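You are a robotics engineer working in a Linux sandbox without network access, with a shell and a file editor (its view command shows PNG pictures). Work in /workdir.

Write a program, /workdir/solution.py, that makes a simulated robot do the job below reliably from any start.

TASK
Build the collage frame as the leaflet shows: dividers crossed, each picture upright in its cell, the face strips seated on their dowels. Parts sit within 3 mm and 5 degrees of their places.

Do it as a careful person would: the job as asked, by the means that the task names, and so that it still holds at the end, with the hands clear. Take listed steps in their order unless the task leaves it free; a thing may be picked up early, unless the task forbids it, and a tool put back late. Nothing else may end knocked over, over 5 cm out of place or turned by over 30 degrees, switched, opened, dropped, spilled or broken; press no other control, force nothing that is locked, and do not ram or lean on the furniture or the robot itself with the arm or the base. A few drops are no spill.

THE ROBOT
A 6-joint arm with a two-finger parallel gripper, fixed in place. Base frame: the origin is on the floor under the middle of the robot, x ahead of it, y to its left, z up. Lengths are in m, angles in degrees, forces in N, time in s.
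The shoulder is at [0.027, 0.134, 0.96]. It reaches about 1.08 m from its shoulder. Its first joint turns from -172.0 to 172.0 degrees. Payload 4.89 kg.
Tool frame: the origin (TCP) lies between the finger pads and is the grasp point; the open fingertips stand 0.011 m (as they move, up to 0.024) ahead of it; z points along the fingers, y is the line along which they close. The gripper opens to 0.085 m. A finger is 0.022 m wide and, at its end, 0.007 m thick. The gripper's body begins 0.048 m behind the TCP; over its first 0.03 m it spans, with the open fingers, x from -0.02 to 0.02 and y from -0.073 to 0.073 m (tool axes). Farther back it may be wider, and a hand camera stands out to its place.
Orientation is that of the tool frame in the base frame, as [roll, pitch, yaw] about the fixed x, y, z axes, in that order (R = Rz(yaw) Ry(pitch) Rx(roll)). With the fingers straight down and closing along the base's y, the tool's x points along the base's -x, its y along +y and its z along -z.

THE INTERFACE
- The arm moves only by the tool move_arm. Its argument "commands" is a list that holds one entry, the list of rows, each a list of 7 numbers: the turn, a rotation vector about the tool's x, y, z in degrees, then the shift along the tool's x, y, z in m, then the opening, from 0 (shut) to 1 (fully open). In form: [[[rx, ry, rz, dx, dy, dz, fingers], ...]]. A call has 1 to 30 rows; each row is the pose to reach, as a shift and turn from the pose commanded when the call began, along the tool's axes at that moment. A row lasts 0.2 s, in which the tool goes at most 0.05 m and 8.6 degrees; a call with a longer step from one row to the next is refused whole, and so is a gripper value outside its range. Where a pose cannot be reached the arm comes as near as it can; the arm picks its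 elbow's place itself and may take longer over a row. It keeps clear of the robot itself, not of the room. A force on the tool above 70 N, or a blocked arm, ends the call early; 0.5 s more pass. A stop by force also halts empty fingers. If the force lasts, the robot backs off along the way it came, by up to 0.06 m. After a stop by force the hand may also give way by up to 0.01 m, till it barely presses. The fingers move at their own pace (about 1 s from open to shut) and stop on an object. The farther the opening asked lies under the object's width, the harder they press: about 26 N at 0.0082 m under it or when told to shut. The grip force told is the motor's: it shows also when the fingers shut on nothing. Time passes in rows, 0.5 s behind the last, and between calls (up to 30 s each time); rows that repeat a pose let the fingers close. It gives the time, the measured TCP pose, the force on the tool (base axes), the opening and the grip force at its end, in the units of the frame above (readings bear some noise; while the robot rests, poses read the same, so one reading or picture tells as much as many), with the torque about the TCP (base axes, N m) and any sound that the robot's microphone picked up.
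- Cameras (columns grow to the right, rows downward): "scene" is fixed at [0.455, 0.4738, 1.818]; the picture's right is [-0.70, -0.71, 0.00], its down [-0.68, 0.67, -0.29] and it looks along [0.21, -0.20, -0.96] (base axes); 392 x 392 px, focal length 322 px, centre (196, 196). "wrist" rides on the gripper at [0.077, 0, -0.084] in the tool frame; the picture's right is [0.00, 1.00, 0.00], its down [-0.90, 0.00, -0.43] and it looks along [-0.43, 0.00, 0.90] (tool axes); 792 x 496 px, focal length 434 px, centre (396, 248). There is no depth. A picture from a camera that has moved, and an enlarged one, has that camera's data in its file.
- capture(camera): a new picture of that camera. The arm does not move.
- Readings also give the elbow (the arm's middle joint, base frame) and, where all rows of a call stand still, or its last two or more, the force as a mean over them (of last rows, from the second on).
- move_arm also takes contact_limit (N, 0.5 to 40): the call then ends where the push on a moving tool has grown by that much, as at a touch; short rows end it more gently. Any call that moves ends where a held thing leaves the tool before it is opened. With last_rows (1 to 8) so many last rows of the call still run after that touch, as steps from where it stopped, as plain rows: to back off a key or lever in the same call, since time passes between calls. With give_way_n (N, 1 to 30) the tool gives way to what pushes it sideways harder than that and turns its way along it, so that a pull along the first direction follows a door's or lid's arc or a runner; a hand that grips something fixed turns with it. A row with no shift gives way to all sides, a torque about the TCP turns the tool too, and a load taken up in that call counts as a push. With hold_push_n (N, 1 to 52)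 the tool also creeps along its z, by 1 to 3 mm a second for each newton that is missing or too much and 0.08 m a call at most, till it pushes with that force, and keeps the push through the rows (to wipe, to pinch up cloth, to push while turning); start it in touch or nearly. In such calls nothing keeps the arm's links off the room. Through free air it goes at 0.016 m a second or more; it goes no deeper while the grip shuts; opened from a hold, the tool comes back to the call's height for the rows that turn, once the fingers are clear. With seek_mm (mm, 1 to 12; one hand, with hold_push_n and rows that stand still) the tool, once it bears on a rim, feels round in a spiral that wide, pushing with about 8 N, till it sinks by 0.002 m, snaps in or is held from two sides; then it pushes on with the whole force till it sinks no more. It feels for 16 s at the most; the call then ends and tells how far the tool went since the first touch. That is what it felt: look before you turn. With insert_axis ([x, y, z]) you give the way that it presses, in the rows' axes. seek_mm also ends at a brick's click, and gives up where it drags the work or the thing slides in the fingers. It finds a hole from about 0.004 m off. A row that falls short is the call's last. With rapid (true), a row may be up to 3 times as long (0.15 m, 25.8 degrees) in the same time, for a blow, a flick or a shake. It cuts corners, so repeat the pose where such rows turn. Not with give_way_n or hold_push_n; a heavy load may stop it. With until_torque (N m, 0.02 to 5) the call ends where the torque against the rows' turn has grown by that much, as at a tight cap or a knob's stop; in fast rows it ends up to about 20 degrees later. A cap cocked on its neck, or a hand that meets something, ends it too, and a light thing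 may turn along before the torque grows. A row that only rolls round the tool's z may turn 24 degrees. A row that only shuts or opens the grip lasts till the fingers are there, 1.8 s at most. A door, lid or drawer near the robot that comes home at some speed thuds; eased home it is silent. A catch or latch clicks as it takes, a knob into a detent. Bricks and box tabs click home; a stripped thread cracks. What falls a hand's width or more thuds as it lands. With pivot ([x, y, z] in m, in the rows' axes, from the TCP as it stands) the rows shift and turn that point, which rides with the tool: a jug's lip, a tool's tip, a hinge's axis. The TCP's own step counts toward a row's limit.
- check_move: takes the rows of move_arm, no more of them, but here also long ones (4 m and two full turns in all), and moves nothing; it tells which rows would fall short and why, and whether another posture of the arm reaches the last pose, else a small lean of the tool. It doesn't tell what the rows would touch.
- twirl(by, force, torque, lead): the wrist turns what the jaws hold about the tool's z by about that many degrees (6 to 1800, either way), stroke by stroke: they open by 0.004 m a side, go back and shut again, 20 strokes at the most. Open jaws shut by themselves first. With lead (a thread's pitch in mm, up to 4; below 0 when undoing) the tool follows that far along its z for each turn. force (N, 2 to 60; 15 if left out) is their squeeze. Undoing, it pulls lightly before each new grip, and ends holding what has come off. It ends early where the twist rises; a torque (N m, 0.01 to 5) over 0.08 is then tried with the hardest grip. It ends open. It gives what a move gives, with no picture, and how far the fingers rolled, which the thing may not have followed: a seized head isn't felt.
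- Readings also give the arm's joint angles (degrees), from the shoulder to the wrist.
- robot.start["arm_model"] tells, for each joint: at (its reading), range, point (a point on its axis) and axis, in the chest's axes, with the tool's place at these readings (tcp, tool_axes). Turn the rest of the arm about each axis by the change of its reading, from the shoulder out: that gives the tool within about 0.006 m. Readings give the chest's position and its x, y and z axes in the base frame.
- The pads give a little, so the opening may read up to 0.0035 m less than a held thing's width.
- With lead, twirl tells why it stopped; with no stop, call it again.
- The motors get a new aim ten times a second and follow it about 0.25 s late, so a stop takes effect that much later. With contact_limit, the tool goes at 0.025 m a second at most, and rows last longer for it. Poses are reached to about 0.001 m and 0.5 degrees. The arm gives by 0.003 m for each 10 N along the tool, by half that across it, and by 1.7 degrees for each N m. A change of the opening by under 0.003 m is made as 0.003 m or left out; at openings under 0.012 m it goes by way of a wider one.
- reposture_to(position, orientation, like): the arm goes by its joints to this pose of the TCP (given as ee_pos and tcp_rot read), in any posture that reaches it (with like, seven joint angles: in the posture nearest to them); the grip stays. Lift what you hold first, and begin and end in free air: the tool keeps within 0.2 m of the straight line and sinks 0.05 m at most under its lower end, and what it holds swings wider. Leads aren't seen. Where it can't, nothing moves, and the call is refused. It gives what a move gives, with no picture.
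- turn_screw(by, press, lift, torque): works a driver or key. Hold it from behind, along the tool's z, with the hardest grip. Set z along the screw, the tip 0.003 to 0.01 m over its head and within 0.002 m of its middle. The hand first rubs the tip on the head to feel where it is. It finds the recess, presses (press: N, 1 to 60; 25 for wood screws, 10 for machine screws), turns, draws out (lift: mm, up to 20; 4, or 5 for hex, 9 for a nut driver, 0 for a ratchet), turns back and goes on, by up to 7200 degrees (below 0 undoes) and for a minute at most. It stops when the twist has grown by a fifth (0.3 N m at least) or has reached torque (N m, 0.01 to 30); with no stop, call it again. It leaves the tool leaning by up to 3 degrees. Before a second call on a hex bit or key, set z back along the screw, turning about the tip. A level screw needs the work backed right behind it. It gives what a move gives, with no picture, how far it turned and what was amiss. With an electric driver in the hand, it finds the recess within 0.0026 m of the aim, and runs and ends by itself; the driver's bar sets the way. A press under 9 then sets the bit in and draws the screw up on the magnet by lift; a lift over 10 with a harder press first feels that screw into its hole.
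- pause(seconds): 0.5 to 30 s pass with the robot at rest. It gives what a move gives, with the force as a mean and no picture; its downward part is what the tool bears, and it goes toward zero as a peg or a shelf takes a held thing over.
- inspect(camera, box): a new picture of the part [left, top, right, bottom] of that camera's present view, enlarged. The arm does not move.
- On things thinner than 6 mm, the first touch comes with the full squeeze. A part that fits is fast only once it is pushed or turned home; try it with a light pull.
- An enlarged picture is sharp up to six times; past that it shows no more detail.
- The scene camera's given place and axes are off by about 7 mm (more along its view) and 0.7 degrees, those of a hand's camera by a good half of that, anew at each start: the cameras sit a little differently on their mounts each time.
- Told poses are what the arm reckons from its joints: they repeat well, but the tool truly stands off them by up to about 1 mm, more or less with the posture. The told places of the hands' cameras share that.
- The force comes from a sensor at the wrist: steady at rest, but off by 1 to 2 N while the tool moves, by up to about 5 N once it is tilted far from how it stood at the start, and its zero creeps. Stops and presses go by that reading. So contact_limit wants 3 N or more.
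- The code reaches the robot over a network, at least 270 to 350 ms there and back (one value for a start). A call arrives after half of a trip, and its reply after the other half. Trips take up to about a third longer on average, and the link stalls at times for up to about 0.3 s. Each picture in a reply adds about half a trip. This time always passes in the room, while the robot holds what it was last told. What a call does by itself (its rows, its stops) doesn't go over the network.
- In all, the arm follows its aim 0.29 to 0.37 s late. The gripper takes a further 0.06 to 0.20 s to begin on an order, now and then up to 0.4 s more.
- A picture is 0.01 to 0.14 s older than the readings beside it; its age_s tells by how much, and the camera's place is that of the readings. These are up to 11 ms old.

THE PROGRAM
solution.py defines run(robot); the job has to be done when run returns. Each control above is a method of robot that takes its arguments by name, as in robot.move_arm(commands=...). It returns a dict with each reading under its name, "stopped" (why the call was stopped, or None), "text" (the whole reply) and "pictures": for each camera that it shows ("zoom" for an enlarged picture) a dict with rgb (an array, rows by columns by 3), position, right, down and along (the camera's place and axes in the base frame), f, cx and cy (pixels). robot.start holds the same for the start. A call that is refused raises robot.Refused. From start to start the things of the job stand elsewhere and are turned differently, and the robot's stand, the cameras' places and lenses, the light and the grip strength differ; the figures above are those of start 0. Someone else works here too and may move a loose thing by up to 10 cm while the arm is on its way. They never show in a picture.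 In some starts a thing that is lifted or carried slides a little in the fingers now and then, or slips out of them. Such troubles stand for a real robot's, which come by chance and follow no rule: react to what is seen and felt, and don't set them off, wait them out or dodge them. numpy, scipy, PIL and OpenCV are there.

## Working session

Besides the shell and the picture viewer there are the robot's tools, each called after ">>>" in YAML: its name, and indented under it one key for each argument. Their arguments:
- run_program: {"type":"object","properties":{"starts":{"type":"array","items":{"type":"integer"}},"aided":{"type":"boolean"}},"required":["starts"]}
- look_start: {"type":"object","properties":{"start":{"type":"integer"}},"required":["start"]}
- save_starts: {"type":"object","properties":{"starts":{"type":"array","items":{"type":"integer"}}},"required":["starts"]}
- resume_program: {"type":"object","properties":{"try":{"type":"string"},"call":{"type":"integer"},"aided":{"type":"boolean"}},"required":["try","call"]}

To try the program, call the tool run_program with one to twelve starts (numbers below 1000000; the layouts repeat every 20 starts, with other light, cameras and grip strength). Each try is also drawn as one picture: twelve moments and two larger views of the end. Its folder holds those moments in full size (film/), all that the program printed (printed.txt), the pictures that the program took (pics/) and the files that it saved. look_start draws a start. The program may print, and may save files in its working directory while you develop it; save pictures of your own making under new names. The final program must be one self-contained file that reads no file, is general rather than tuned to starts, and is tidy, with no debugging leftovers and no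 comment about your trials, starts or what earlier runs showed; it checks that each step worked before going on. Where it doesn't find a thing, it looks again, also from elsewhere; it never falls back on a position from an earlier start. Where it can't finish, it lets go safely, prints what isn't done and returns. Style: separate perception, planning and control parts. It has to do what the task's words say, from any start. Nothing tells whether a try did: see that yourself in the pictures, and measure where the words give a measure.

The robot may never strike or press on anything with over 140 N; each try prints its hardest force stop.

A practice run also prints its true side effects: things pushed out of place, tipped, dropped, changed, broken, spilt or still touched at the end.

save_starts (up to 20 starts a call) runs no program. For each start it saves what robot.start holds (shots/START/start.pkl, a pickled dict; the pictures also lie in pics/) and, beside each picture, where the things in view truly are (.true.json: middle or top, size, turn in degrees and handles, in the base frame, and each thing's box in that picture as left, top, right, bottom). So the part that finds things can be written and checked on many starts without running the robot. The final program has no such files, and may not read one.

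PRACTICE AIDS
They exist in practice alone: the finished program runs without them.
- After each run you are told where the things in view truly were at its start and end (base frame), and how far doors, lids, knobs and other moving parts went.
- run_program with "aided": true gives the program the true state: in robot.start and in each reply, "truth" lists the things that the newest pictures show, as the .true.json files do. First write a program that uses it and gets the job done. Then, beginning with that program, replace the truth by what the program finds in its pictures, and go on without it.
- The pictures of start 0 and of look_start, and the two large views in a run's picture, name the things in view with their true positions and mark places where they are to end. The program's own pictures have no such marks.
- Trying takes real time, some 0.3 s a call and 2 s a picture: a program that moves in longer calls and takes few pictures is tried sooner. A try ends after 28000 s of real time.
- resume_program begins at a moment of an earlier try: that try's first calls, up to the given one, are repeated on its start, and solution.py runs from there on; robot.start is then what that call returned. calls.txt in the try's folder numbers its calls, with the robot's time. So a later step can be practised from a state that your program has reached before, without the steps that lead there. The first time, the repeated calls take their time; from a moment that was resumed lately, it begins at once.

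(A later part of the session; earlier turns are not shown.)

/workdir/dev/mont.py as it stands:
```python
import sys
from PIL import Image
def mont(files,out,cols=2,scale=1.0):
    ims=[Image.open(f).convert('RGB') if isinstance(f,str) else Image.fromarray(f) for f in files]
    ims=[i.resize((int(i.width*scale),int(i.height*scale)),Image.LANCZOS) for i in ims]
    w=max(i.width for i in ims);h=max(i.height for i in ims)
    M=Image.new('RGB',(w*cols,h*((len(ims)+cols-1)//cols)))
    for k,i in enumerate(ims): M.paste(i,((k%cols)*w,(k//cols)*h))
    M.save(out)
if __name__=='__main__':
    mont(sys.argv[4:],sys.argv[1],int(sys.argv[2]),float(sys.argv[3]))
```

```bash
cd /workdir/dev && cat d_log.py lib.py t_plan.py t_find.py build.py
```

```text
# ---- dev hooks
import pickle, time, traceback
_LOG={'views':[],'events':[]}
_T=[0.0]; _N=[0]
def _say(*a):
    line=f'[{_N[0]} {_T[0]:.0f}s] '+' '.join(str(x) for x in a); _LOG['events'].append(line); open('events.txt','a').write(line+'\n')
def _tw(t): return np.r_[t[:3]*1e3,np.degrees(t[3:])].round(2).tolist()
def _wrap(owner,name,after):
    get=(lambda: owner[name]) if isinstance(owner,dict) else (lambda: getattr(owner,name))
    f=get()
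    def g(*a,**k):
        r=f(*a,**k); after(r,*a,**k); return r
    if isinstance(owner,dict): owner[name]=g
    else: setattr(owner,name,g)
_G=globals(); _B=[None]
def _c(p): return _tw(to_twist(inverse(_B[0].bench.case)@p))
def _note(r,s,reply):
    _T[0]=reply['time_s']; _N[0]+=1
    if reply.get('stopped') and 'as much as was asked' not in reply['stopped']: _say('   stopped:',reply['stopped'][:50],reply['force'])
    if 'sound' in reply and reply['sound']: _say('   sound',reply['sound'])
_wrap(Arm,'note',_note)
_TR=[[]]
def _pic(s):
    r=s.robot.capture(camera='wrist'); _N[0]+=1; _TR[0]=r.get('truth',[]); return r['pictures']['wrist']
Arm.picture=_pic
def _true(p):
    if not _TR[0]: return ''
    t=min(_TR[0],key=lambda t:np.linalg.norm(p[:3,3]-t['centre'])); e=(t['centre']-p[:3,3])*1e3
    return 'TRUE d%s dyaw %.1f tilt %s/%.1f'%(e.round(1).tolist(),(t['yaw']-heading_of(p[:3,0])+90)%180-90,t['tilt'],lean_of(p[:3,2])) if np.linalg.norm(e)<40 else 'TRUE none'
_lu=Arm.line_up
def _l(s,goal,m):
    M=[]; r=_lu(s,goal,lambda t:(M.append(round(float(m(t)),1)),m(t))[1]); _say('  line_up',r,M); return r
Arm.line_up=_l
def _look(r,s): r.n=len(_LOG['views']); _LOG['views'].append((cv2.imencode('.png',r.rgb)[1],r.tool,r.width,r.focal,r.centre,s.bench.case.copy(),s.held and (s.held.kind.name,s.held.pose.copy())))
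_wrap(Scout,'look',_look)
_wrap(_G,'track_held',lambda r,v,h:_say('  held v%d q%.2f'%(v.n,r.quality),_tw(to_twist(inverse(v.tool)@r.pose@inverse(h.pose))),'w%.1f'%(v.width*1e3),'at',_c(r.pose)[:3],_true(r.pose)))
_wrap(_G,'track_part',lambda r,v,p,o:_say('  lying v%d q%.2f'%(v.n,r.quality),_tw(to_twist(inverse(p.pose)@r.pose))))
_wrap(_G,'track_case',lambda r,v,c,o:_say('  case v%d q%.2f'%(v[0].n,r.quality),_tw(to_twist(inverse(c)@r.pose))))
_wrap(_G,'find_again',lambda r,v,p,b:_say(' again',p.name,[x.n for x in v],r and (r.name,round(float(r.merit),2),_c(r.pose),_true(r.pose))))
_wrap(_G,'height_above',lambda r,*a:_say('  height %.1f'%(r*1e3)))
_wrap(Scout,'take_stock',lambda r,s,v:_say('stock',len(s.bench.loose),'missing',[p.name for p in s.bench.missing()]))
#_wrap(Arm,'settle',lambda r,s,g,**k:_say('  settle',_tw(np.r_[(s.tool-g)[:3,3],to_twist(inverse(g)@s.tool)[3:]])))
_wrap(Arm,'feel',lambda r,s,g,**k:_say('  feel',r,((s.tool-g)[:3,3]*1e3).round(1).tolist(),s.force.tolist()))
_wrap(GraspPlanner,'detour',lambda r,*a:_say(' detour',r and (round(r[0].cost,1),_c(r[1]))))
_pick=Builder.pick
def _p(s,part,g,**k): _say('PICK',part.name,'cost %.1f'%g.cost,'open %.0f'%(g.opening*1e3),_tw(to_twist(g.hold@inverse(DOWN)))); return _pick(s,part,g,**k)
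Builder.pick=_p
_wrap(Builder,'level_on_rim',lambda r,s,b:_say('  levelled',_tw(to_twist(s.held.pose))[:3]))
_wrap(_G,'track_seated',lambda r,v,p,o:_say('  seat v%d q%.2f'%(v[0].n,r.quality),_tw(to_twist(inverse(p.pose)@r.pose)),_true(r.pose)))
_wrap(Builder,'confirm',lambda r,s,p:_say('SEATED',p.name))
_wrap(Arm,'close_on',lambda r,s,w:r or _say('  close',r,s.width))
_wrap(Builder,'press',lambda r,s,p:_say(' PRESSED'))
_mi=Mishap.__init__
def _m(s,*a): _mi(s,*a); _say('MISHAP',*a)
Mishap.__init__=_m
_bi=Builder.__init__
def _b(s,robot): _bi(s,robot); _B[0]=s
Builder.__init__=_b
_run=run
def run(robot):
    t0=time.time()
    try: _run(robot)
    except Exception: _say(traceback.format_exc()); print(traceback.format_exc()[-100:])
    b=_B[0]; o=b.optics; _LOG['optics']=(o.told_mount,o.error,o.gains,o.level); _LOG['start']={k:v for k,v in robot.start.items()}
    _LOG['filled']=[p.filled for p in b.bench.places]; _LOG['loose']=[(p.kind.name,p.pose,p.picture and p.picture.name) for p in b.bench.loose]; _LOG['case']=b.bench.case
    pickle.dump(_LOG,open('log.pkl','wb'))
    print('filled',sum(_LOG['filled']),'mishaps',sum('MISHAP' in e for e in _LOG['events']),'real %.0f'%(time.time()-t0))
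import glob,pickle,sys,os,time
for f in sorted(glob.glob('/workdir/dev/p[0-9]*.py')): exec(compile(open(f).read(),f,'exec'))
sys.path.insert(0,'/workdir/dev')
from mont import mont
np.set_printoptions(precision=4,suppress=True,linewidth=160)
def load(s):
    o=pickle.load(open(sorted(glob.glob(f'/workdir/runs/0[01][0189]_start{s}/out.pkl'))[-1],'rb'))
    op=Optics(o['start']); V=lambda k:[View(p,op,told_camera(p)@inverse(op.told_mount),.085) for p in o[k]]
    rough=find_case(V('search')[0],.769)
    case=calibrate(op,V('cal')+([V('survey')[k] for k in (1,2,10,11)] if len(o['survey'])==15 and len(o['cal'])==5 else []),rough if rough is not None else shift(*o['F']))
    return o,op,rough,case,V('cal'),V('survey')
def draw(view,items,zoom=3,box=None,pad=25):
    """items: (shape,pose,style[,others]) -> enlarged crop with traced points (green matched / red not)"""
    P=np.vstack([view.project(apply(i[1],i[0].corners)) for i in items])
    l,t=np.maximum(P.min(0)-pad,0).astype(int); r,b=np.minimum(P.max(0)+pad,view.rgb.shape[1::-1]).astype(int)
    if box is not None: l,t,r,b=box
    if r-l<10 or b-t<10: return None
    im=cv2.resize(np.ascontiguousarray(view.rgb[t:b,l:r]),None,fx=zoom,fy=zoom,interpolation=cv2.INTER_CUBIC)
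    for it in items:
        line=trace(view,it[0],it[1],it[2],it[3] if len(it)>3 else ())
        if not len(line.local): continue
        off,w=find_edges(view,it[2],line,2)
        for p,o_,w_ in zip(line.pixels,off,w):
            c=(0,255,0) if w_>.5 and abs(o_)<1.2 else (255,0,0) if w_<=.5 else (255,0,255)
            cv2.circle(im,tuple((((p-[l,t])+.5)*zoom*8-4).astype(int)),8,c,-1,shift=3)
    return im
KINDS={k.name:k for k in (LONG_DIVIDER,SHORT_DIVIDER,LONG_STRIP,SHORT_STRIP,BLOCK)}
def loadlog(run):
    L=pickle.load(open(sorted(glob.glob(f'/workdir/runs/{run}*/log.pkl'))[-1],'rb'))
    op=Optics(L['start']); op.told_mount,op.error,op.gains,op.level=L['optics']
    vs=[]
    for png,tool,width,f,c,case,held in L['views']:
        v=View.__new__(View); v.optics=op; v.width=width; v.rgb=cv2.imdecode(png,1); v.focal=f; v.centre=c; v.tool=tool; v.case=case
        v.held=held and Part(KINDS[held[0]],held[1]); vs.append(v)
    return L,op,vs
def save(name,ims,cols=2):
    ims=[i for i in ims if i is not None]
    h=max(i.shape[0] for i in ims); w=max(i.shape[1] for i in ims); rows=(len(ims)+cols-1)//cols
    M=np.zeros((h*rows,w*cols,3),np.uint8)
    for k,i in enumerate(ims): M[k//cols*h:k//cols*h+i.shape[0],k%cols*w:k%cols*w+i.shape[1]]=i
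    cv2.imwrite(f'/workdir/tmp/{name}.png',M[...,::-1])
exec(open('/workdir/dev/lib.py').read())
for s in map(int,sys.argv[1:]):
    o,op,rough,case,cal,sv=load(s); b=Bench(case)
    f=f'/workdir/tmp/bench{s}.pkl'
    if not os.path.exists(f):
        find_bars(sv+cal,b); find_blocks(sv+cal,b); pickle.dump([(p.kind.name,p.pose,p.picture and PICTURES.index(p.picture),p.merit) for p in b.loose],open(f,'wb'))
    b.loose=[Part(KINDS[k],p,None if i is None else PICTURES[i],m) for k,p,i,m in pickle.load(open(f,'rb'))]
    pl=GraspPlanner(o['start'],op,b)
    for place in b.places:
        parts=sorted(filter(place.takes,b.loose),key=lambda p:lean_of(p.pose[:3,2])//12)
        if not parts: print(s,'no',place.name); place.filled=True; continue
        part=parts[0]
        if place.kind.family=='strip' and lean_of(part.pose[:3,2])>12 and place is not b.places[-1] and not hasattr(place,'late'): place.late=1; b.places.append(place); continue
        for k in range(4):
            t=time.time(); ob=b.obstacles(part); r=pl.direct_grasp(part,place,ob)
            if r:
                if r[0].cost>3 or time.time()-t>2: print(s,part.name,'direct cost %.1f t %.1f'%(r[0].cost,time.time()-t))
                break
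            g=pl.edge_grasp(part,ob)
            if g:
                path=pl.upswing(replace(part,pose=inverse(g.hold)),apply(case,(-.1,0,MAT)))
                print(s,part.name,'edge',g.cost,path and (path[-1][:3,3],path[-1][:3,2],(path[-1]@inverse(g.hold))[:3,2],pl.kinematics.joints(path[-1])),'t %.1f'%(time.time()-t)); break
            d=pl.detour(part,place,ob)
            print(s,part.name,'lean %.0f'%lean_of(part.pose[:3,2]),(inverse(case)@part.pose)[:3,3],'detour',d and (round(d[0].cost,1),(inverse(case)@d[1])[:3,3],round(lean_of(d[1][:3,2])),round(lean_of(-(d[1]@d[0].hold)[:3,2]))),'t %.1f'%(time.time()-t))
            if not d: break
            L=lean_of(d[1][:3,2]); part.pose=d[1]
            if 1<L<50 or 91<L<120: part.pose=shift(*d[1][:2,3],case[2,3]+RAIL_TOP+(.009 if L<50 else .015))@turn(Z,heading_of(d[1][:3,0]))@turn(X,0 if L<50 else 90)
        b.loose.remove(part); place.filled=True
exec(open('/workdir/dev/lib.py').read())
def truths(o):
    T={}
    for t in o['start']['truth']+o['truth']:
        if any(k in t['name'] for k in ('divider','strip','picture block')) and not any(t['name']==u['name'] and np.linalg.norm(np.subtract(t['centre'],u['centre']))<.01 for u in T.values()): T[len(T)]=t
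    return list(T.values())
def one(s):
    t0=time.time();o,op,rough,case,cal,sv=load(s); b=Bench(case); out=[]
    find_bars(sv+cal,b); t1=time.time(); find_blocks(sv+cal,b); t2=time.time()
    T=truths(o); errs=[]
    B=[t for t in o['start']['truth'] if t['name']=='picture block']
    for p in b.loose:
        c=apply(p.pose,[0,0,-.0045 if p.kind.family=='strip' else 0])
        t=min(T,key=lambda t:np.linalg.norm(c-t['centre'])); e=(c-t['centre'])*1e3
        per=180 if p.kind.family=='divider' else 360
        dy=(heading_of(p.pose[:3,0])-t['yaw']+per/2)%per-per/2; dt=lean_of(p.pose[:3,2])-t['tilt']
        bad=np.abs(e).max()>3 or abs(dy)>2.5 or abs(dt)>5 or (p.kind.family!='block' and t['name']!=p.name)
        if p.picture and len(B)==9 and (t not in B or B.index(t)!=PICTURES.index(p.picture)): bad=True
        errs.append(np.linalg.norm(e))
        if p.kind is SHORT_STRIP and abs(abs(e[1])-68)<3 and abs(dy)<1 and abs(dt)<3: bad=False
        if bad: out.append(f"   {p.name} m{p.merit:.2f} {t['name']} {t['centre']} tilt{t['tilt']} e{e.round(1)} dyaw {dy:.1f} dtilt {dt:.1f}")
    for t in T:
        if not any(np.linalg.norm(p.pose[:3,3]-t['centre'])<.012 for p in b.loose): out.append(f"   MISSED {t['name']} {t['centre']} {t['tilt']}")
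    return '\n'.join([f"{s} n={len(b.loose)} rough={rough is not None} med {np.median(errs):.1f} minmerit {[round(float(min([p.merit for p in b.loose if p.kind.family==f]+[9])),2) for f in ('strip','divider','block')]} t {t1-t0:.0f} {t2-t1:.0f}"]+out)
if __name__=='__main__':
    from multiprocessing import Pool
    cv2.setNumThreads(1)
    for r in Pool(2).imap(one,map(int,sys.argv[1:])): print(r,flush=True)
#!/usr/bin/env python3
import glob,sys
src=''.join(open(f).read() for f in sorted(glob.glob('/workdir/dev/p[0-9]*.py'))).rstrip()+'\n'
for extra in sys.argv[1:]: src+='\n\n'+open('/workdir/dev/'+extra).read()
open('/workdir/solution.py','w').write(src); compile(src,'solution.py','exec'); print(len(src.splitlines()),'lines')
```

```bash
cd /workdir && python3 dev/build.py d_log.py
```

```text
1950 lines
```

>>> run_program:
  starts: [7]
  aided: true

```text
start 7: the program ran to its end; ended at 2010 s after 872 calls; force stops 0; side effects: none; picture: runs/020_start7/film.png
truly, at the start (base frame, m): long divider middle [0.625, 0.118, 0.756], turned -90.0 degrees; long divider middle [0.585, 0.118, 0.756], turned -90.0 degrees; short divider middle [0.615, 0.398, 0.756], turned -90.0 degrees; short divider middle [0.58, 0.398, 0.756], turned -90.0 degrees; picture block middle [0.711, -0.163, 0.758], turned 6.0 degrees; picture block middle [0.89, -0.21, 0.758], turned 139.0 degrees; picture block middle [0.809, -0.058, 0.758], turned -127.0 degrees; picture block middle [0.56, -0.255, 0.757], turned 139.0 degrees; picture block middle [0.688, -0.267, 0.758], turned -84.0 degrees; picture block middle [0.801, -0.16, 0.758], turned -138.0 degrees; picture block middle [0.576, -0.11, 0.758], turned -74.0 degrees; picture block middle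 [0.888, -0.066, 0.758], turned -92.0 degrees; picture block middle [0.834, -0.309, 0.758], turned 154.0 degrees; long face strip middle [0.765, 0.306, 0.764], turned 0.0 degrees; short face strip middle [0.765, 0.374, 0.764], turned 0.0 degrees; long face strip middle [0.771, 0.54, 0.764], turned 11.0 degrees
truly, at the end (base frame, m): long divider middle [0.74, 0.118, 0.762], turned -90.0 degrees; long divider middle [0.79, 0.118, 0.762], turned -90.0 degrees; short divider middle [0.765, 0.148, 0.762], turned 180.0 degrees; short divider middle [0.765, 0.087, 0.762], turned 180.0 degrees; picture block middle [0.814, 0.179, 0.764], turned -90.0 degrees; picture block middle [0.815, 0.117, 0.764], turned -90.0 degrees; picture block middle [0.815, 0.056, 0.764], turned -90.0 degrees; picture block middle [0.764, 0.179, 0.764], turned -90.0 degrees; picture block middle [0.764, 0.117, 0.764], turned -90.0 degrees; picture block middle [0.764, 0.057, 0.764], turned -90.0 degrees; picture block middle [0.716, 0.179, 0.764], turned -90.0 degrees; picture block middle [0.715, 0.118, 0.764], turned -90.0 degrees; picture block middle [0.715, 0.056, 0.764], turned -90.0 degrees; long face strip middle [0.678, 0.118, 0.773], turned -90.0 degrees; short face strip middle [0.765, 0.013, 0.773], turned 0.0 degrees; long face strip middle [0.852, 0.117, 0.773], turned 90.0 degrees
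long divider: the part slipped out of the fingers
pink picture: the part slipped out of the fingers
long face strip: the long face strip is not seated
long face strip: the long face strip did not go in
long face strip: the long face strip did not go in
The frame is built.
filled 17 mishaps 5 real 1558
```

View /workdir/runs/020_start7/film.png

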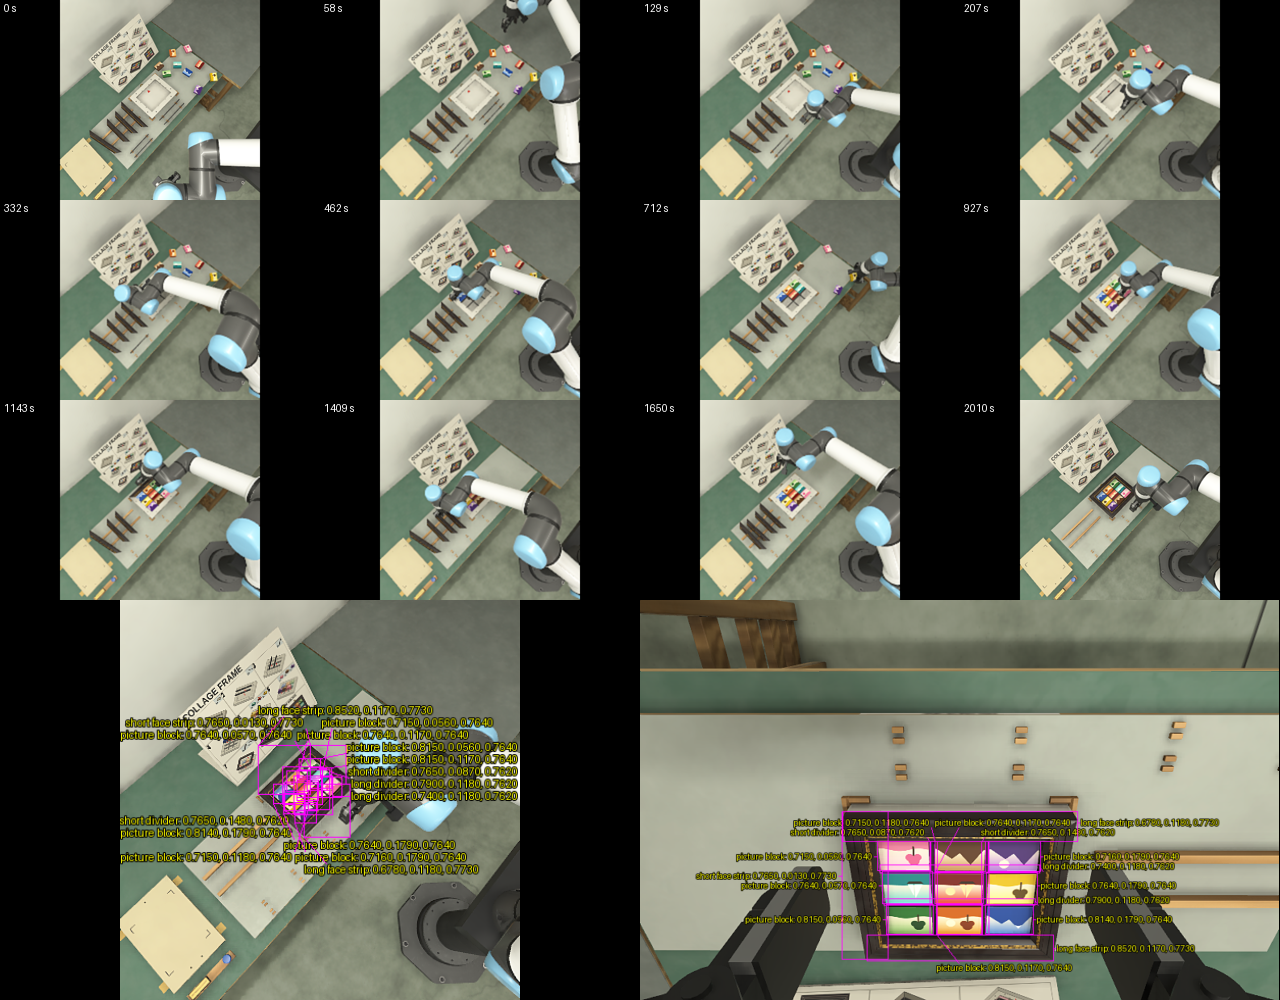

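```bash
cd /workdir && cut -c1-170 runs/020_start7/events.txt | head -150
```

```text
[45 82s] stock 17 missing []
[50 121s]  again long divider [22, 23] ('long divider', 0.93, [-179.81, -0.02, -12.05, -0.11, 0.1, 89.98], 'TRUE d[-0.1, -0.1, -0.5] dyaw -0.0 tilt 0/0.1')
[50 121s] PICK long divider cost 0.0 open 16 [24.5, 0.0, 21.48, 0.0, 0.0, 180.0]
[53 129s]   lying v24 q0.77 [0.03, -0.06, 0.01, 0.04, -0.02, 0.02]
[54 132s]   feel False [-0.5, 0.2, 0.4] [-0.3, -0.3, -0.1]
[57 137s]   held v25 q0.82 [-0.47, -0.1, 0.0, 0.0, -0.0, -0.03] w4.1 at [-180.2, -0.02, 13.21] TRUE d[0.3, -0.1, -0.7] dyaw -0.2 tilt 0/0.2
[59 143s]   feel True [-0.6, -0.5, 6.0] [0.5, -0.5, 0.2]
[60 145s]   levelled [-24.97, -0.09, 22.56]
[61 145s]   held v26 q0.85 [-0.02, 0.03, -0.0, -0.0, 0.0, 0.03] w4.1 at [36.18, -0.62, 16.7] TRUE d[-0.0, 0.3, 0.6] dyaw 0.2 tilt 0/0.0
[61 145s]   case v26 q0.98 [0.03, 0.0, 0.13, -0.02, 0.04, -0.04]
[63 151s]   line_up False [3.3, 0.4]
[64 154s]   feel False [0.2, -0.0, -0.1] [0.3, -0.2, -0.4]
[64 154s]   height 0.3
[71 168s]   case v27 q0.97 [-0.04, 0.05, -0.05, -0.02, -0.05, 0.02]
[71 168s]   seat v27 q0.74 [-0.04, 0.22, 0.21, 1.39, 0.05, 0.05] TRUE d[0.2, -0.4, -0.0] dyaw -0.1 tilt 0/1.5
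[71 168s]   height 0.3
[71 168s] SEATED long divider
[76 176s]  again long divider [29, 30] ('long divider', 0.97, [-140.03, -0.17, -12.16, -0.42, -0.42, 89.96], 'TRUE d[0.1, -0.1, -0.5] dyaw 0.0 tilt 0/0.6')
[76 176s] PICK long divider cost 0.0 open 16 [24.5, 0.0, 21.48, 0.0, 0.0, 180.0]
[79 184s]   lying v31 q0.75 [0.1, -0.05, 0.01, 0.06, -0.02, 0.04]
[80 188s]   feel False [0.3, -0.0, -0.3] [0.0, -0.5, 0.0]
[82 192s]    stopped: stopped in row 6: the held thing left the tool; th [-0.2, 0.0, -0.3]
[82 192s] MISHAP the part slipped out of the fingers
[94 217s] stock 16 missing []
[99 229s]  again long divider [36, 37] ('long divider', 0.97, [-139.66, -0.13, -12.73, -0.4, -0.48, 90.02], 'TRUE d[-0.2, -0.2, 0.1] dyaw -0.1 tilt 0/0.6')
[99 229s] PICK long divider cost 0.0 open 16 [24.5, 0.0, 21.48, 0.0, 0.0, 180.0]
[102 236s]   lying v38 q0.79 [-0.05, -0.3, 0.01, 0.08, -0.02, 0.01]
[103 240s]   feel False [-0.6, 0.0, 0.5] [-0.4, -0.5, -0.1]
[106 245s]   held v39 q0.86 [0.2, -0.04, -0.0, -0.0, 0.0, -0.01] w4.1 at [-139.83, 0.09, 12.94] TRUE d[-0.0, -0.4, -0.6] dyaw -0.1 tilt 0/0.6
[108 251s]   feel True [0.2, -0.1, 5.8] [0.3, -0.4, 0.8]
[109 252s]   levelled [-24.3, -0.04, 22.34]
[110 252s]   held v40 q0.86 [-0.05, -0.01, -0.0, -0.0, 0.0, 0.01] w4.1 at [-12.78, 0.08, 16.42] TRUE d[-0.1, -0.4, 0.8] dyaw -0.1 tilt 0/0.3
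[110 252s]   case v40 q0.99 [-0.09, -0.0, -0.12, 0.0, -0.01, -0.03]
[111 255s]   line_up False [0.7]
[112 258s]   feel False [0.3, -0.1, -0.1] [0.0, 0.3, 0.7]
[112 258s]   height 0.0
[119 273s]   case v41 q1.00 [0.15, 0.01, 0.12, 0.05, -0.02, 0.07]
[119 273s]   seat v41 q0.72 [-0.12, 0.11, 0.05, 1.02, 0.07, 0.15] TRUE d[-0.4, -0.5, 0.2] dyaw -0.2 tilt 0/1.1
[119 273s]   height 0.2
[119 273s] SEATED long divider
[124 281s]  again short divider [43, 44] ('short divider', 0.93, [-184.84, 280.14, -12.81, 0.41, 0.34, 89.97], 'TRUE d[0.2, -0.3, -0.0] dyaw -0.0 tilt 0/0.4')
[124 281s] PICK short divider cost 0.0 open 16 [-6.5, 0.0, 21.48, 0.0, 0.0, 0.0]
[127 289s]   lying v45 q0.68 [0.07, -0.13, 0.01, 0.0, 0.01, -0.03]
[130 296s]   feel False [0.4, -0.2, -0.1] [0.2, -0.6, 0.2]
[133 300s]   held v46 q0.85 [-0.16, -0.05, 0.0, -0.0, 0.0, -0.02] w4.1 at [-185.02, 280.75, 12.6] TRUE d[-0.5, 0.1, -0.5] dyaw -0.0 tilt 0/0.7
[135 307s]   feel True [0.4, 0.2, 5.4] [0.1, -0.6, 0.5]
[136 309s]   levelled [-6.66, -0.05, 21.91]
[137 309s]   held v47 q0.81 [-0.11, -0.07, 0.0, -0.0, 0.0, -0.04] w4.1 at [0.49, -42.9, 17.0] TRUE d[-0.5, 0.5, 0.3] dyaw -0.1 tilt 0/0.2
[137 309s]   case v47 q0.97 [0.08, -0.41, 0.18, -0.01, -0.0, -0.06]
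[140 318s]   line_up False [1.7, 1.9, 1.0]
[141 321s]   feel False [0.3, 0.2, -0.0] [0.0, -0.1, 0.0]
[141 321s]   height 0.1
[148 336s]   case v48 q0.99 [0.09, 0.11, -0.01, -0.04, 0.05, 0.07]
[148 336s]   seat v48 q0.83 [0.01, -0.08, 0.75, 0.67, 0.15, -0.09] TRUE d[-0.2, -0.3, -0.7] dyaw 0.0 tilt 0/0.7
[148 336s]   height 1.0
[148 336s] SEATED short divider
[153 346s]  again short divider [50, 51] ('short divider', 0.94, [-149.86, 280.37, -12.92, -0.22, -0.14, 89.94], 'TRUE d[0.1, -0.2, -0.1] dyaw -0.0 tilt 0/0.3')
[153 346s] PICK short divider cost 0.0 open 16 [-6.5, 0.0, 21.48, 0.0, 0.0, 0.0]
[156 354s]   lying v52 q0.87 [0.07, -0.24, -0.0, -0.02, 0.02, -0.02]
[157 358s]   feel False [0.2, 0.1, 0.3] [-0.1, -0.4, 0.1]
[160 363s]   held v53 q0.84 [0.09, -0.1, 0.0, 0.0, -0.0, -0.08] w4.1 at [-149.52, 280.29, 12.05] TRUE d[-0.2, -0.1, -0.0] dyaw -0.3 tilt 0/0.3
[162 370s]   feel True [-0.0, -0.1, 5.2] [-0.1, -0.2, 0.3]
[163 372s]   levelled [-6.41, -0.09, 21.66]
[164 372s]   held v54 q0.81 [-0.15, -0.02, 0.0, -0.0, 0.0, 0.04] w4.1 at [-0.06, 18.69, 16.6] TRUE d[0.0, 0.2, 0.4] dyaw -0.0 tilt 0/0.1
[164 372s]   case v54 q0.90 [-0.2, 0.25, -0.49, -0.03, 0.01, -0.04]
[166 378s]   line_up False [1.1, 0.5]
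[167 381s]   feel False [-0.1, -0.1, 0.4] [-1.3, -0.5, 2.6]
[167 381s]   height 0.7
[174 395s]   case v55 q0.99 [0.29, -0.24, 0.39, 0.02, -0.02, 0.02]
[174 395s]   seat v55 q0.82 [0.11, -0.25, 0.71, 0.61, 0.22, -0.11] TRUE d[-0.3, 0.5, -0.6] dyaw 0.0 tilt 0/0.7
[174 395s]   height 1.0
[174 395s] SEATED short divider
[179 407s]  again blue picture [57, 58] ('blue picture', 0.83, [-54.56, -280.88, -11.64, 0.2, -0.12, 6.48], 'TRUE d[0.1, -0.2, 0.9] dyaw -0.5 tilt 0/0.3')
[179 407s] PICK blue picture cost 0.0 open 72 [0.0, 0.0, 21.97, 0.0, 0.0, 90.0]
[182 416s]   lying v59 q0.89 [0.29, 0.56, -0.06, -0.09, 0.03, -0.09]
[184 421s]   feel False [-0.1, 0.2, -0.2] [0.2, -0.5, 0.3]
[187 426s]   held v60 q0.90 [-0.6, -0.12, 0.39, -0.03, 0.75, 0.05] w55.9 at [-54.66, -279.9, 12.44] TRUE d[0.2, -1.1, 1.9] dyaw 0.5 tilt 0/0.8
[189 431s]   held v61 q0.91 [-0.1, -0.05, -0.34, -0.01, 0.57, 0.04] w55.9 at [50.04, 61.46, 25.95] TRUE d[-1.1, 0.4, 1.1] dyaw -0.0 tilt 1/0.6
[189 431s]   case v61 q0.90 [-0.08, 0.42, -0.24, -0.01, -0.0, -0.03]
[196 453s]   line_up False [2.3, 4.6, 2.1, 3.2, 1.6, 4.4, 0.2]
[197 456s]   feel False [0.0, 0.0, 0.1] [0.0, -0.6, -0.3]
[197 456s]   height 4.3
[204 469s]   case v62 q0.94 [-0.12, -0.08, 0.3, 0.0, -0.06, 0.0]
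[204 469s]   seat v62 q0.89 [-0.06, -0.68, -0.56, -0.22, -0.19, 0.01] TRUE d[-0.6, 0.1, 0.5] dyaw -0.0 tilt 0/0.2
[204 469s]   height -0.4
[204 469s] SEATED blue picture
[209 480s]  again orange picture [64, 65] ('orange picture', 0.95, [125.25, -328.13, -11.15, 0.16, -0.54, 139.02], 'TRUE d[-0.4, -0.4, 0.0] dyaw -0.0 tilt 0/0.5')
[209 480s] PICK orange picture cost 0.0 open 60 [0.0, 0.0, 24.16, 0.0, 0.0, 180.0]
[212 487s]   lying v66 q0.92 [0.29, 0.16, -0.1, -0.01, 0.04, -0.05]
[214 492s]   feel False [0.3, 0.3, 0.1] [0.1, -0.3, 0.0]
[217 497s]   held v67 q0.92 [-0.22, -0.11, 1.06, 0.05, -0.51, 0.04] w44.0 at [125.73, -327.88, 12.68] TRUE d[-0.9, 0.4, 1.2] dyaw -0.1 tilt 0/0.6
[219 503s]   held v68 q0.88 [-0.24, -0.01, 0.55, 0.03, -0.09, -0.07] w44.0 at [49.32, 0.24, 24.22] TRUE d[-0.3, -0.7, 1.8] dyaw -0.2 tilt 1/0.1
[219 503s]   case v68 q0.99 [0.34, -0.2, -0.23, -0.02, 0.03, 0.01]
[225 522s]   line_up False [2.0, 1.1, 1.2, 1.2, 1.3, 0.9]
[226 525s]   feel False [-0.0, -0.1, 0.3] [-0.3, -0.3, -0.4]
[226 525s]   height 2.9
[233 538s]   case v69 q0.86 [-0.27, 0.18, 0.19, 0.04, -0.02, -0.01]
[233 538s]   seat v69 q0.98 [0.62, 0.01, -0.1, -0.01, -0.11, 0.07] TRUE d[-0.4, 0.2, 0.1] dyaw -0.1 tilt 0/0.1
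[233 538s]   height -0.0
[233 538s] SEATED orange picture
[238 546s]  again green picture [71, 72] ('green picture', 0.92, [44.09, -176.33, -11.44, 0.27, -0.01, -126.8], 'TRUE d[-0.3, -0.1, 0.6] dyaw -0.2 tilt 0/0.3')
[238 546s] PICK green picture cost 0.0 open 60 [0.0, 0.0, 24.16, 0.0, 0.0, 180.0]
[241 553s]   lying v73 q0.85 [-0.27, -0.06, -0.06, -0.01, 0.04, 0.02]
[242 556s]   feel False [-0.2, 0.2, -0.1] [0.1, -0.3, -0.3]
[245 561s]   held v74 q0.93 [-0.41, -0.11, 0.98, 0.02, -0.61, 0.01] w44.0 at [44.39, -175.28, 12.69] TRUE d[-0.5, -1.1, 1.4] dyaw -0.2 tilt 0/0.9
[247 565s]   held v75 q0.73 [-0.16, -0.01, 0.36, -0.0, 0.13, 0.01] w44.0 at [49.43, -60.73, 24.86] TRUE d[-0.5, -0.7, 1.2] dyaw 0.2 tilt 1/0.1
[247 565s]   case v75 q0.99 [-0.01, -0.08, -0.03, -0.02, 0.03, 0.02]
[249 571s]   line_up False [1.1, 1.0]
[250 574s]   feel False [0.0, 0.2, 0.2] [0.1, -0.2, -0.1]
[250 574s]   height 2.7
[257 587s]   case v76 q0.81 [-0.17, -0.21, -0.07, -0.03, -0.01, -0.04]
[257 587s]   seat v76 q0.91 [0.01, 0.36, -0.24, -0.0, 0.21, -0.1] TRUE d[0.4, 0.2, 0.4] dyaw 0.1 tilt 0/0.2
[257 587s]   height -0.1
[257 587s] SEATED green picture
[262 596s]  again red picture [78, 79] ('red picture', 0.85, [-76.56, -384.88, -11.42, 0.21, -0.02, -83.91], 'TRUE d[-0.4, -0.2, 0.6] dyaw -0.1 tilt 0/0.3')
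[262 596s] PICK red picture cost 0.0 open 72 [0.0, 0.0, 21.97, 0.0, 0.0, 90.0]
[265 600s]   lying v80 q0.78 [0.06, 0.29, -0.08, 0.03, 0.01, -0.04]
[267 605s]   feel False [-0.0, 0.7, -0.1] [0.1, 0.2, -0.1]
[270 611s]   held v81 q0.97 [-0.88, -0.14, 0.64, -0.01, 1.52, 0.09] w55.9 at [-75.27, -384.96, 12.68] TRUE d[-0.7, -0.1, 1.5] dyaw 0.2 tilt 0/1.1
[272 616s]   held v82 q0.89 [0.01, -0.02, -0.26, -0.05, 0.54, 0.1] w55.9 at [-1.41, 0.14, 25.09] TRUE d[-0.4, 0.7, 1.1] dyaw -0.2 tilt 1/0.7
[272 616s]   case v82 q0.99 [0.08, -0.06, 0.03, 0.05, 0.03, 0.05]
[276 628s]   line_up False [2.8, 1.3, 1.5, 0.7]
[277 631s]   feel False [-0.1, 0.0, -0.0] [0.0, -0.3, 0.0]
[277 631s]   height 4.1
[284 642s]   case v83 q0.99 [0.06, 0.23, 0.03, 0.02, -0.01, -0.04]
[284 642s]   seat v83 q0.93 [0.41, -0.88, 0.01, 0.24, 0.15, 0.0] TRUE d[-0.1, 0.1, 0.2] dyaw -0.0 tilt 0/0.4
[284 642s]   height 0.2
[284 642s] SEATED red picture
[289 651s]  again teal picture [85, 86] ('teal picture', 0.89, [36.33, -278.31, -11.45, -0.49, -0.27, -138.63], 'TRUE d[-0.4, 0.0, 0.8] dyaw 0.6 tilt 0/0.3')
[289 651s] PICK teal picture cost 0.0 open 72 [0.0, 0.0, 21.97, 0.0, 0.0, 90.0]
[292 655s]   lying v87 q0.97 [0.05, -0.1, -0.11, 0.07, 0.02, -0.03]
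[293 659s]   feel False [0.0, 0.2, -0.2] [0.1, -0.5, 0.3]
[296 664s]   held v88 q0.94 [-1.13, -0.09, 0.38, -0.03, 1.35, 0.09] w55.9 at [36.69, -278.79, 13.01] TRUE d[-0.8, 0.5, 1.3] dyaw -0.2 tilt 0/1.4
[298 668s]   held v89 q0.91 [0.06, -0.02, -0.17, -0.08, 0.43, 0.1] w55.9 at [-1.2, -61.23, 24.85] TRUE d[-0.8, -0.0, 1.4] dyaw -0.0 tilt 1/0.5
[298 668s]   case v89 q0.99 [-0.35, -0.23, -0.28, 0.01, 0.01, 0.02]
[300 674s]   line_up False [2.8, 0.9]
[301 676s]   feel False [0.1, 0.3, -0.3] [-0.2, -0.3, -0.4]
[301 676s]   height 7.7
[308 687s]   case v90 q0.98 [0.14, 0.14, 0.34, -0.03, -0.03, -0.01]
[308 687s]   seat v90 q0.91 [-0.35, -0.55, 0.1, 0.23, -0.27, 0.28] TRUE d[-0.3, -0.2, 0.0] dyaw -0.3 tilt 0/0.4
[308 687s]   height 0.3
[308 687s] SEATED teal picture
[313 696s]  again yellow picture [92, 93] ('yellow picture', 0.88, [-205.63, -373.13, -11.4, -15.61, -5.79, 139.14], 'TRUE d[-0.4, 0.0, 0.0] dyaw -0.2 tilt 14/12.9')
[313 696s] PICK yellow picture cost 0.0 open 72 [0.0, 0.0, 21.97, 0.0, 0.0, 90.0]
[316 705s]   lying v94 q0.95 [0.33, -0.37, -0.19, 0.01, -0.01, -0.03]
[317 709s]   feel False [-0.2, 0.4, 0.5] [0.1, -0.1, -0.4]
[320 714s]   held v95 q0.82 [-0.65, -0.11, 1.33, -0.08, -0.41, 0.16] w55.9 at [-206.59, -372.71, 12.01] TRUE d[0.6, 0.6, 0.6] dyaw -0.1 tilt 13/12.8
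[322 720s]   held v96 q0.86 [-0.97, -0.05, 3.08, -0.0, 3.16, 0.03] w55.9 at [0.71, 61.28, 20.29] TRUE d[-0.4, -0.5, 0.8] dyaw 0.2 tilt 1/2.9
[322 720s]   case v96 q0.99 [0.3, 0.13, -0.5, -0.0, -0.03, 0.03]
[324 726s]   line_up False [2.0, 1.0]
```

```bash
cd /workdir
grep -n "" runs/020_start7/events.txt | sed -n '151,400p' | grep -v "lying\|case v" | cut -d: -f2- | cut -c1-150 | awk 'f||/again long face|again short face/{f=1;print}' | head -130
```

```text
[443 970s]  again long face strip [128, 129] ('long face strip', 0.97, [0.04, 188.34, -0.68, 1.74, -0.02, 0.02], 'TRUE d[0.1, -0.6, -4.3] dyaw -0.0 ti
[443 970s] PICK long face strip cost 0.0 open 44 [-34.0, 0.0, 20.29, 0.0, 0.0, 0.0]
[447 981s]   feel False [0.2, -0.3, 0.3] [-0.4, -0.3, -0.2]
[450 986s]   held v131 q0.89 [-0.26, 0.08, 1.16, 0.02, 0.07, -0.01] w30.0 at [0.95, 187.98, 22.6] TRUE d[-0.8, -0.3, -2.6] dyaw -0.1 tilt 0/1.4
[452 990s]   held v132 q0.76 [-0.41, -0.01, 0.06, 0.01, 0.12, 0.02] w30.0 at [119.95, 0.33, 38.48] TRUE d[0.2, -1.6, -2.4] dyaw 0.4 tilt 2/0.4
[455 1001s]   line_up False [1.5, 1.3, 0.7]
[456 1004s]   feel True [-0.2, 0.9, 5.9] [-0.4, 0.8, 0.6]
[456 1004s]   height 6.1
[459 1008s]   held v133 q0.76 [-0.07, -0.0, 0.02, 0.0, 0.05, -0.01] w30.0 at [119.65, -0.72, 39.33] TRUE d[0.0, -1.3, -2.2] dyaw 0.0 tilt 2/0.4
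[461 1015s]   line_up False [3.1, 0.5]
[462 1018s]   feel True [0.2, 1.0, 6.4] [-0.4, -0.2, 0.3]
[462 1018s]   height 6.7
[465 1022s]   held v134 q0.75 [-0.16, -0.0, -0.07, 0.0, 0.21, -0.01] w30.0 at [120.19, -0.8, 38.28] TRUE d[0.4, -1.0, -2.1] dyaw 0.1 tilt 1/0.5
[467 1029s]   line_up False [2.7, 0.8]
[468 1032s]   feel True [0.1, 0.4, 6.3] [-0.8, 0.6, -0.4]
[468 1032s]   height 7.1
[471 1036s]   held v135 q0.76 [-0.11, -0.0, -0.06, -0.0, 0.23, 0.01] w30.0 at [119.4, -0.13, 39.15] TRUE d[0.1, -1.7, -2.9] dyaw 0.1 tilt 1/0.4
[475 1050s]   line_up False [1.7, 1.3, 1.9, 1.1]
[476 1053s]   feel True [0.4, -0.5, 7.4] [0.4, 0.3, 0.4]
[476 1053s]   height 7.5
[479 1057s]   held v136 q0.77 [-0.13, -0.01, -0.05, 0.0, 0.18, 0.02] w30.0 at [119.3, 0.27, 39.55] TRUE d[-0.5, -1.3, -2.4] dyaw -0.3 tilt 1/0.3
[482 1067s]   line_up False [3.2, 1.3, 0.5]
[483 1070s]   feel True [0.1, 1.0, 6.5] [-0.8, 1.1, -0.2]
[483 1070s]   height 6.7
[486 1074s]   held v137 q0.78 [-0.05, 0.0, -0.01, 0.0, 0.04, 0.02] w30.0 at [120.38, -0.47, 39.94] TRUE d[0.1, -1.2, -2.7] dyaw 0.1 tilt 1/0.2
[492 1094s]   line_up False [2.3, 1.4, 1.4, 2.4, 1.5, 0.7]
[493 1097s]   feel True [0.6, -0.3, 7.3] [0.3, -0.3, 0.1]
[493 1097s]   height 7.4
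[496 1101s]   held v138 q0.79 [-0.09, 0.0, -0.01, 0.0, 0.14, 0.02] w30.0 at [120.14, -0.21, 38.61] TRUE d[-0.5, -1.8, -2.5] dyaw 0.1 tilt 1/0.3
[499 1111s]   line_up False [1.6, 1.7, 0.5]
[500 1114s]   feel True [0.4, -0.4, 7.4] [-0.2, 0.0, 0.1]
[500 1114s]   height 7.5
[503 1118s]   held v139 q0.79 [-0.09, -0.0, -0.03, 0.0, 0.12, 0.02] w30.0 at [119.35, 0.19, 39.03] TRUE d[-0.1, -1.9, -2.9] dyaw 0.3 tilt 1/0.2
[504 1122s]   line_up False [0.1]
[505 1125s]   feel False [-0.1, 0.7, -0.5] [-1.4, 2.3, 0.1]
[505 1125s]   height -0.3
[512 1138s]   seat v140 q0.48 [0.29, 0.42, 0.86, -0.15, 0.06, -0.12] TRUE d[0.0, -1.1, -5.8] dyaw 0.2 tilt 0/0.2
[512 1138s] MISHAP the long face strip is not seated
[524 1160s]  again long face strip [143, 142, 145, 144] ('long face strip', 0.96, [87.18, -0.81, 8.23, -0.26, -0.45, 90.03], 'TRUE d[-0.6, -0.0, -4.2]
[524 1160s] stock 4 missing []
[529 1168s]  again long face strip [146, 147] ('long face strip', 0.63, [86.65, -1.09, 9.55, -4.64, -4.71, 89.88], 'TRUE d[-0.0, 0.2, -5.5] dyaw 0.1 t
[529 1168s] PICK long face strip cost 1.0 open 44 [34.0, 0.0, 21.79, 0.0, 0.0, 180.0]
[534 1181s]   feel False [-0.2, -0.4, -0.3] [0.0, -0.3, 0.0]
[537 1185s]   held v149 q0.86 [0.14, -0.21, 0.81, 0.05, 0.05, -0.06] w30.5 at [86.55, -0.27, 33.65] TRUE d[0.1, -0.6, -3.6] dyaw 0.2 tilt 2/5.8
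[539 1188s]   held v150 q0.82 [-2.01, -0.05, 0.25, -0.0, -0.01, -0.0] w30.5 at [120.55, -1.91, 38.89] TRUE d[-0.9, 1.1, -3.8] dyaw 0.2 tilt 4/0.2
[545 1208s]   line_up False [1.5, 1.6, 2.1, 1.4, 1.5, 0.8]
[546 1211s]   feel True [0.2, 0.3, 8.7] [0.1, -0.1, 0.2]
[546 1211s]   height 8.9
[549 1215s]   held v151 q0.78 [0.13, 0.0, 1.26, -0.05, 0.28, 0.03] w30.0 at [119.36, -0.29, 37.18] TRUE d[0.2, 1.8, -3.1] dyaw 0.2 tilt 1/0.3
[550 1219s]   line_up False [0.9]
[551 1222s]   feel True [-0.0, -1.1, 6.9] [0.0, -2.0, 0.6]
[551 1222s]   height 7.0
[554 1225s]   held v152 q0.76 [-0.07, -0.01, 0.2, -0.01, 0.1, 0.01] w30.0 at [120.04, 1.13, 38.66] TRUE d[-0.2, 1.3, -2.4] dyaw 0.1 tilt 1/0.2
[562 1252s]   line_up False [1.6, 1.3, 1.9, 1.4, 1.8, 1.8, 1.5, 1.1]
[563 1255s]   feel True [0.6, 0.1, 8.0] [0.1, -0.2, 0.2]
[563 1255s]   height 8.4
[566 1259s]   held v153 q0.77 [-0.07, -0.0, 0.06, -0.01, 0.12, 0.0] w30.0 at [119.82, 0.04, 39.4] TRUE d[-0.2, 1.6, -2.8] dyaw 0.1 tilt 1/0.2
[573 1282s]   line_up False [1.8, 2.7, 2.9, 1.9, 2.1, 1.7, 1.2]
[574 1285s]   feel True [0.8, -0.7, 6.9] [0.0, -0.4, -0.5]
[574 1285s]   height 7.1
[577 1289s]   held v154 q0.79 [0.03, 0.0, 0.02, -0.0, 0.01, 0.04] w30.0 at [119.83, 1.17, 38.87] TRUE d[-0.1, 1.3, -2.6] dyaw 0.1 tilt 1/0.3
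[584 1312s]   line_up False [1.8, 2.0, 2.7, 1.9, 1.7, 1.8, 0.6]
[585 1315s]   feel True [0.4, -0.9, 7.0] [-0.5, -0.8, -0.5]
[585 1315s]   height 7.4
[588 1318s]   held v155 q0.77 [-0.01, -0.0, 0.03, -0.0, 0.05, -0.0] w30.0 at [119.7, 1.14, 39.42] TRUE d[0.0, 1.9, -2.9] dyaw -0.1 tilt 1/0.3
[593 1335s]   line_up False [3.0, 2.7, 1.8, 1.9, 1.2]
[594 1338s]   feel True [0.4, -0.5, 6.8] [-0.8, -0.8, -0.5]
[594 1338s]   height 7.3
[597 1342s]   held v156 q0.78 [-0.2, -0.0, 0.03, -0.01, 0.26, -0.04] w30.0 at [119.91, 0.67, 38.94] TRUE d[-0.2, 1.5, -2.4] dyaw -0.4 tilt 1/0.5
[602 1359s]   line_up False [2.0, 1.2, 1.9, 1.3, 0.9]
[603 1362s]   feel True [0.3, -0.1, 7.8] [-0.1, -0.4, -0.1]
[603 1362s]   height 8.3
[606 1366s]   held v157 q0.79 [-0.06, -0.0, 0.01, -0.0, 0.09, 0.0] w30.0 at [119.76, 0.1, 38.81] TRUE d[0.0, 1.8, -2.3] dyaw 0.2 tilt 1/0.2
[611 1382s]   line_up False [2.0, 1.7, 1.2, 1.7, 1.0]
[612 1385s]   feel True [0.3, -0.1, 7.8] [-0.3, 0.1, -0.3]
[612 1385s]   height 8.4
[613 1387s] MISHAP the long face strip did not go in
[617 1403s]   feel True [-0.0, -0.4, 1.8] [-0.2, 0.4, -0.2]
[631 1433s] stock 4 missing []
[636 1445s]  again long face strip [162, 163] ('long face strip', 1.06, [5.72, 422.28, 0.13, 1.51, 0.23, 11.13], 'TRUE d[0.0, -0.6, -4.6] dyaw -0.1 ti
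[636 1445s] PICK long face strip cost 0.0 open 44 [-34.0, 0.0, 20.29, 0.0, 0.0, 0.0]
[640 1456s]   feel False [-0.1, 0.0, 0.4] [-0.3, 0.1, 0.0]
[643 1461s]   held v165 q0.89 [-0.4, 0.06, 1.48, 0.04, -0.03, -0.07] w30.0 at [6.66, 422.63, 23.8] TRUE d[-0.9, 0.0, -3.3] dyaw -0.1 tilt 0/1.4
[645 1466s]   held v166 q0.77 [-0.47, 0.01, 0.44, 0.01, 0.15, 0.02] w30.0 at [120.56, 0.4, 39.01] TRUE d[0.1, -1.8, -2.6] dyaw 0.3 tilt 1/0.3
[651 1486s]   line_up False [2.2, 2.0, 2.2, 3.0, 2.1, 1.3]
[652 1489s]   feel True [0.2, 0.6, 6.6] [-0.1, 0.7, -0.2]
[652 1489s]   height 6.7
[655 1493s]   held v167 q0.76 [-0.1, -0.0, 0.05, 0.0, 0.11, 0.01] w30.0 at [120.22, 0.06, 39.13] TRUE d[0.2, -1.8, -2.7] dyaw -0.0 tilt 1/0.2
[657 1500s]   line_up False [2.2, 0.3]
[658 1503s]   feel True [-0.1, 0.6, 6.5] [-0.5, 0.5, 0.0]
[658 1503s]   height 6.5
[661 1507s]   held v168 q0.76 [-0.07, -0.0, -0.03, 0.0, 0.08, 0.0] w30.0 at [120.27, -0.38, 39.7] TRUE d[0.0, -1.2, -2.5] dyaw 0.1 tilt 1/0.0
[663 1514s]   line_up False [2.0, 1.1]
[664 1517s]   feel True [0.2, 0.3, 6.5] [0.0, -0.1, -0.3]
[664 1517s]   height 6.7
[667 1521s]   held v169 q0.77 [0.02, -0.0, -0.02, 0.0, 0.01, 0.01] w30.0 at [119.54, -0.27, 38.84] TRUE d[-0.1, -1.4, -2.7] dyaw 0.1 tilt 1/0.2
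[671 1535s]   line_up False [1.4, 1.8, 1.7, 1.0]
[672 1538s]   feel True [0.4, 1.2, 6.2] [-0.4, 0.8, -0.8]
[672 1538s]   height 6.2
[675 1542s]   held v170 q0.77 [-0.09, 0.0, 0.01, 0.0, 0.05, 0.0] w30.0 at [120.19, -0.74, 39.09] TRUE d[-0.6, -0.9, -2.9] dyaw 0.2 tilt 1/0.2
[679 1555s]   line_up False [3.8, 2.5, 2.9, 1.1]
[680 1558s]   feel True [0.1, 0.4, 6.6] [0.2, 0.5, 0.1]
[680 1558s]   height 7.0
[683 1562s]   held v171 q0.77 [-0.1, -0.0, -0.02, 0.0, 0.19, -0.01] w30.0 at [119.87, -0.42, 38.47] TRUE d[0.4, -1.1, -2.3] dyaw 0.1 tilt 1/0.5
[685 1569s]   line_up False [1.2, 0.7]
[686 1572s]   feel True [-0.2, -0.1, 7.3] [0.1, 0.1, 0.1]
[686 1572s]   height 7.7
[689 1576s]   held v172 q0.78 [-0.09, -0.0, -0.03, 0.0, 0.11, 0.0] w30.0 at [120.02, 0.08, 38.88] TRUE d[0.6, -1.6, -2.8] dyaw 0.1 tilt 1/0.3
[692 1586s]   line_up False [1.6, 1.1, 1.0]
[693 1589s]   feel True [0.1, -0.3, 7.2] [0.1, -0.2, 0.0]
[693 1589s]   height 7.6
[696 1593s]   held v173 q0.78 [-0.04, -0.0, -0.03, 0.0, 0.06, 0.01] w30.0 at [120.24, 0.52, 38.82] TRUE d[0.2, -1.9, -2.6] dyaw -0.1 tilt 1/0.1
[700 1607s]   line_up False [1.8, 2.4, 1.9, 0.6]
[701 1610s]   feel True [0.0, 1.2, 6.1] [-0.5, 1.3, -0.5]
[701 1610s]   height 6.6
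[702 1612s] MISHAP the long face strip did not go in
[705 1621s]   feel False [0.2, -0.1, 1.6] [-1.0, -0.1, 2.4]
[719 1648s] stock 4 missing []
[724 1660s]  again long face strip [178, 179] ('long face strip', 1.01, [-1.06, 368.43, -0.24, 0.62, 0.12, 0.01], 'TRUE d[-0.3, -0.1, -4.5] dyaw 0.1 t
[724 1660s] PICK long face strip cost 4.0 open 44 [-98.0, 0.0, 20.29, 0.0, 0.0, 0.0]
[728 1671s]   feel False [0.1, 0.4, -0.4] [-0.8, -0.3, -0.4]
[731 1675s]   held v181 q0.70 [-11.39, -0.06, -5.76, 0.02, 8.24, 0.11] w30.0 at [6.8, 368.13, 15.56] TRUE d[-8.1, -0.8, 4.7] dyaw 0.1 tilt 0/8.4
[733 1682s]   held v182 q0.86 [10.26, -0.02, 6.73, 0.03, -7.0, 0.04] w30.0 at [119.62, -8.96, 45.59] TRUE d[0.8, -0.5, -2.5] dyaw 0.2 tilt 8/6.9
[736 1692s]   line_up False [1.3, 3.5, 0.7]
[737 1695s]   feel False [-0.2, 0.3, 0.3] [-0.7, 0.4, -0.9]
[737 1695s]   height 0.3
[744 1709s]   seat v183 q0.65 [0.14, -0.07, 0.5, -1.12, 0.38, -0.61] TRUE d[-0.4, -0.1, -5.3] dyaw 0.6 tilt 0/1.2
[744 1709s]   height 1.6
[747 1718s]   feel False [0.1, -0.2, 11.6] [-6.9, 1.1, 22.8]
[750 1726s]   feel False [-0.4, 0.4, 11.7] [-7.6, 1.4, 20.4]
```

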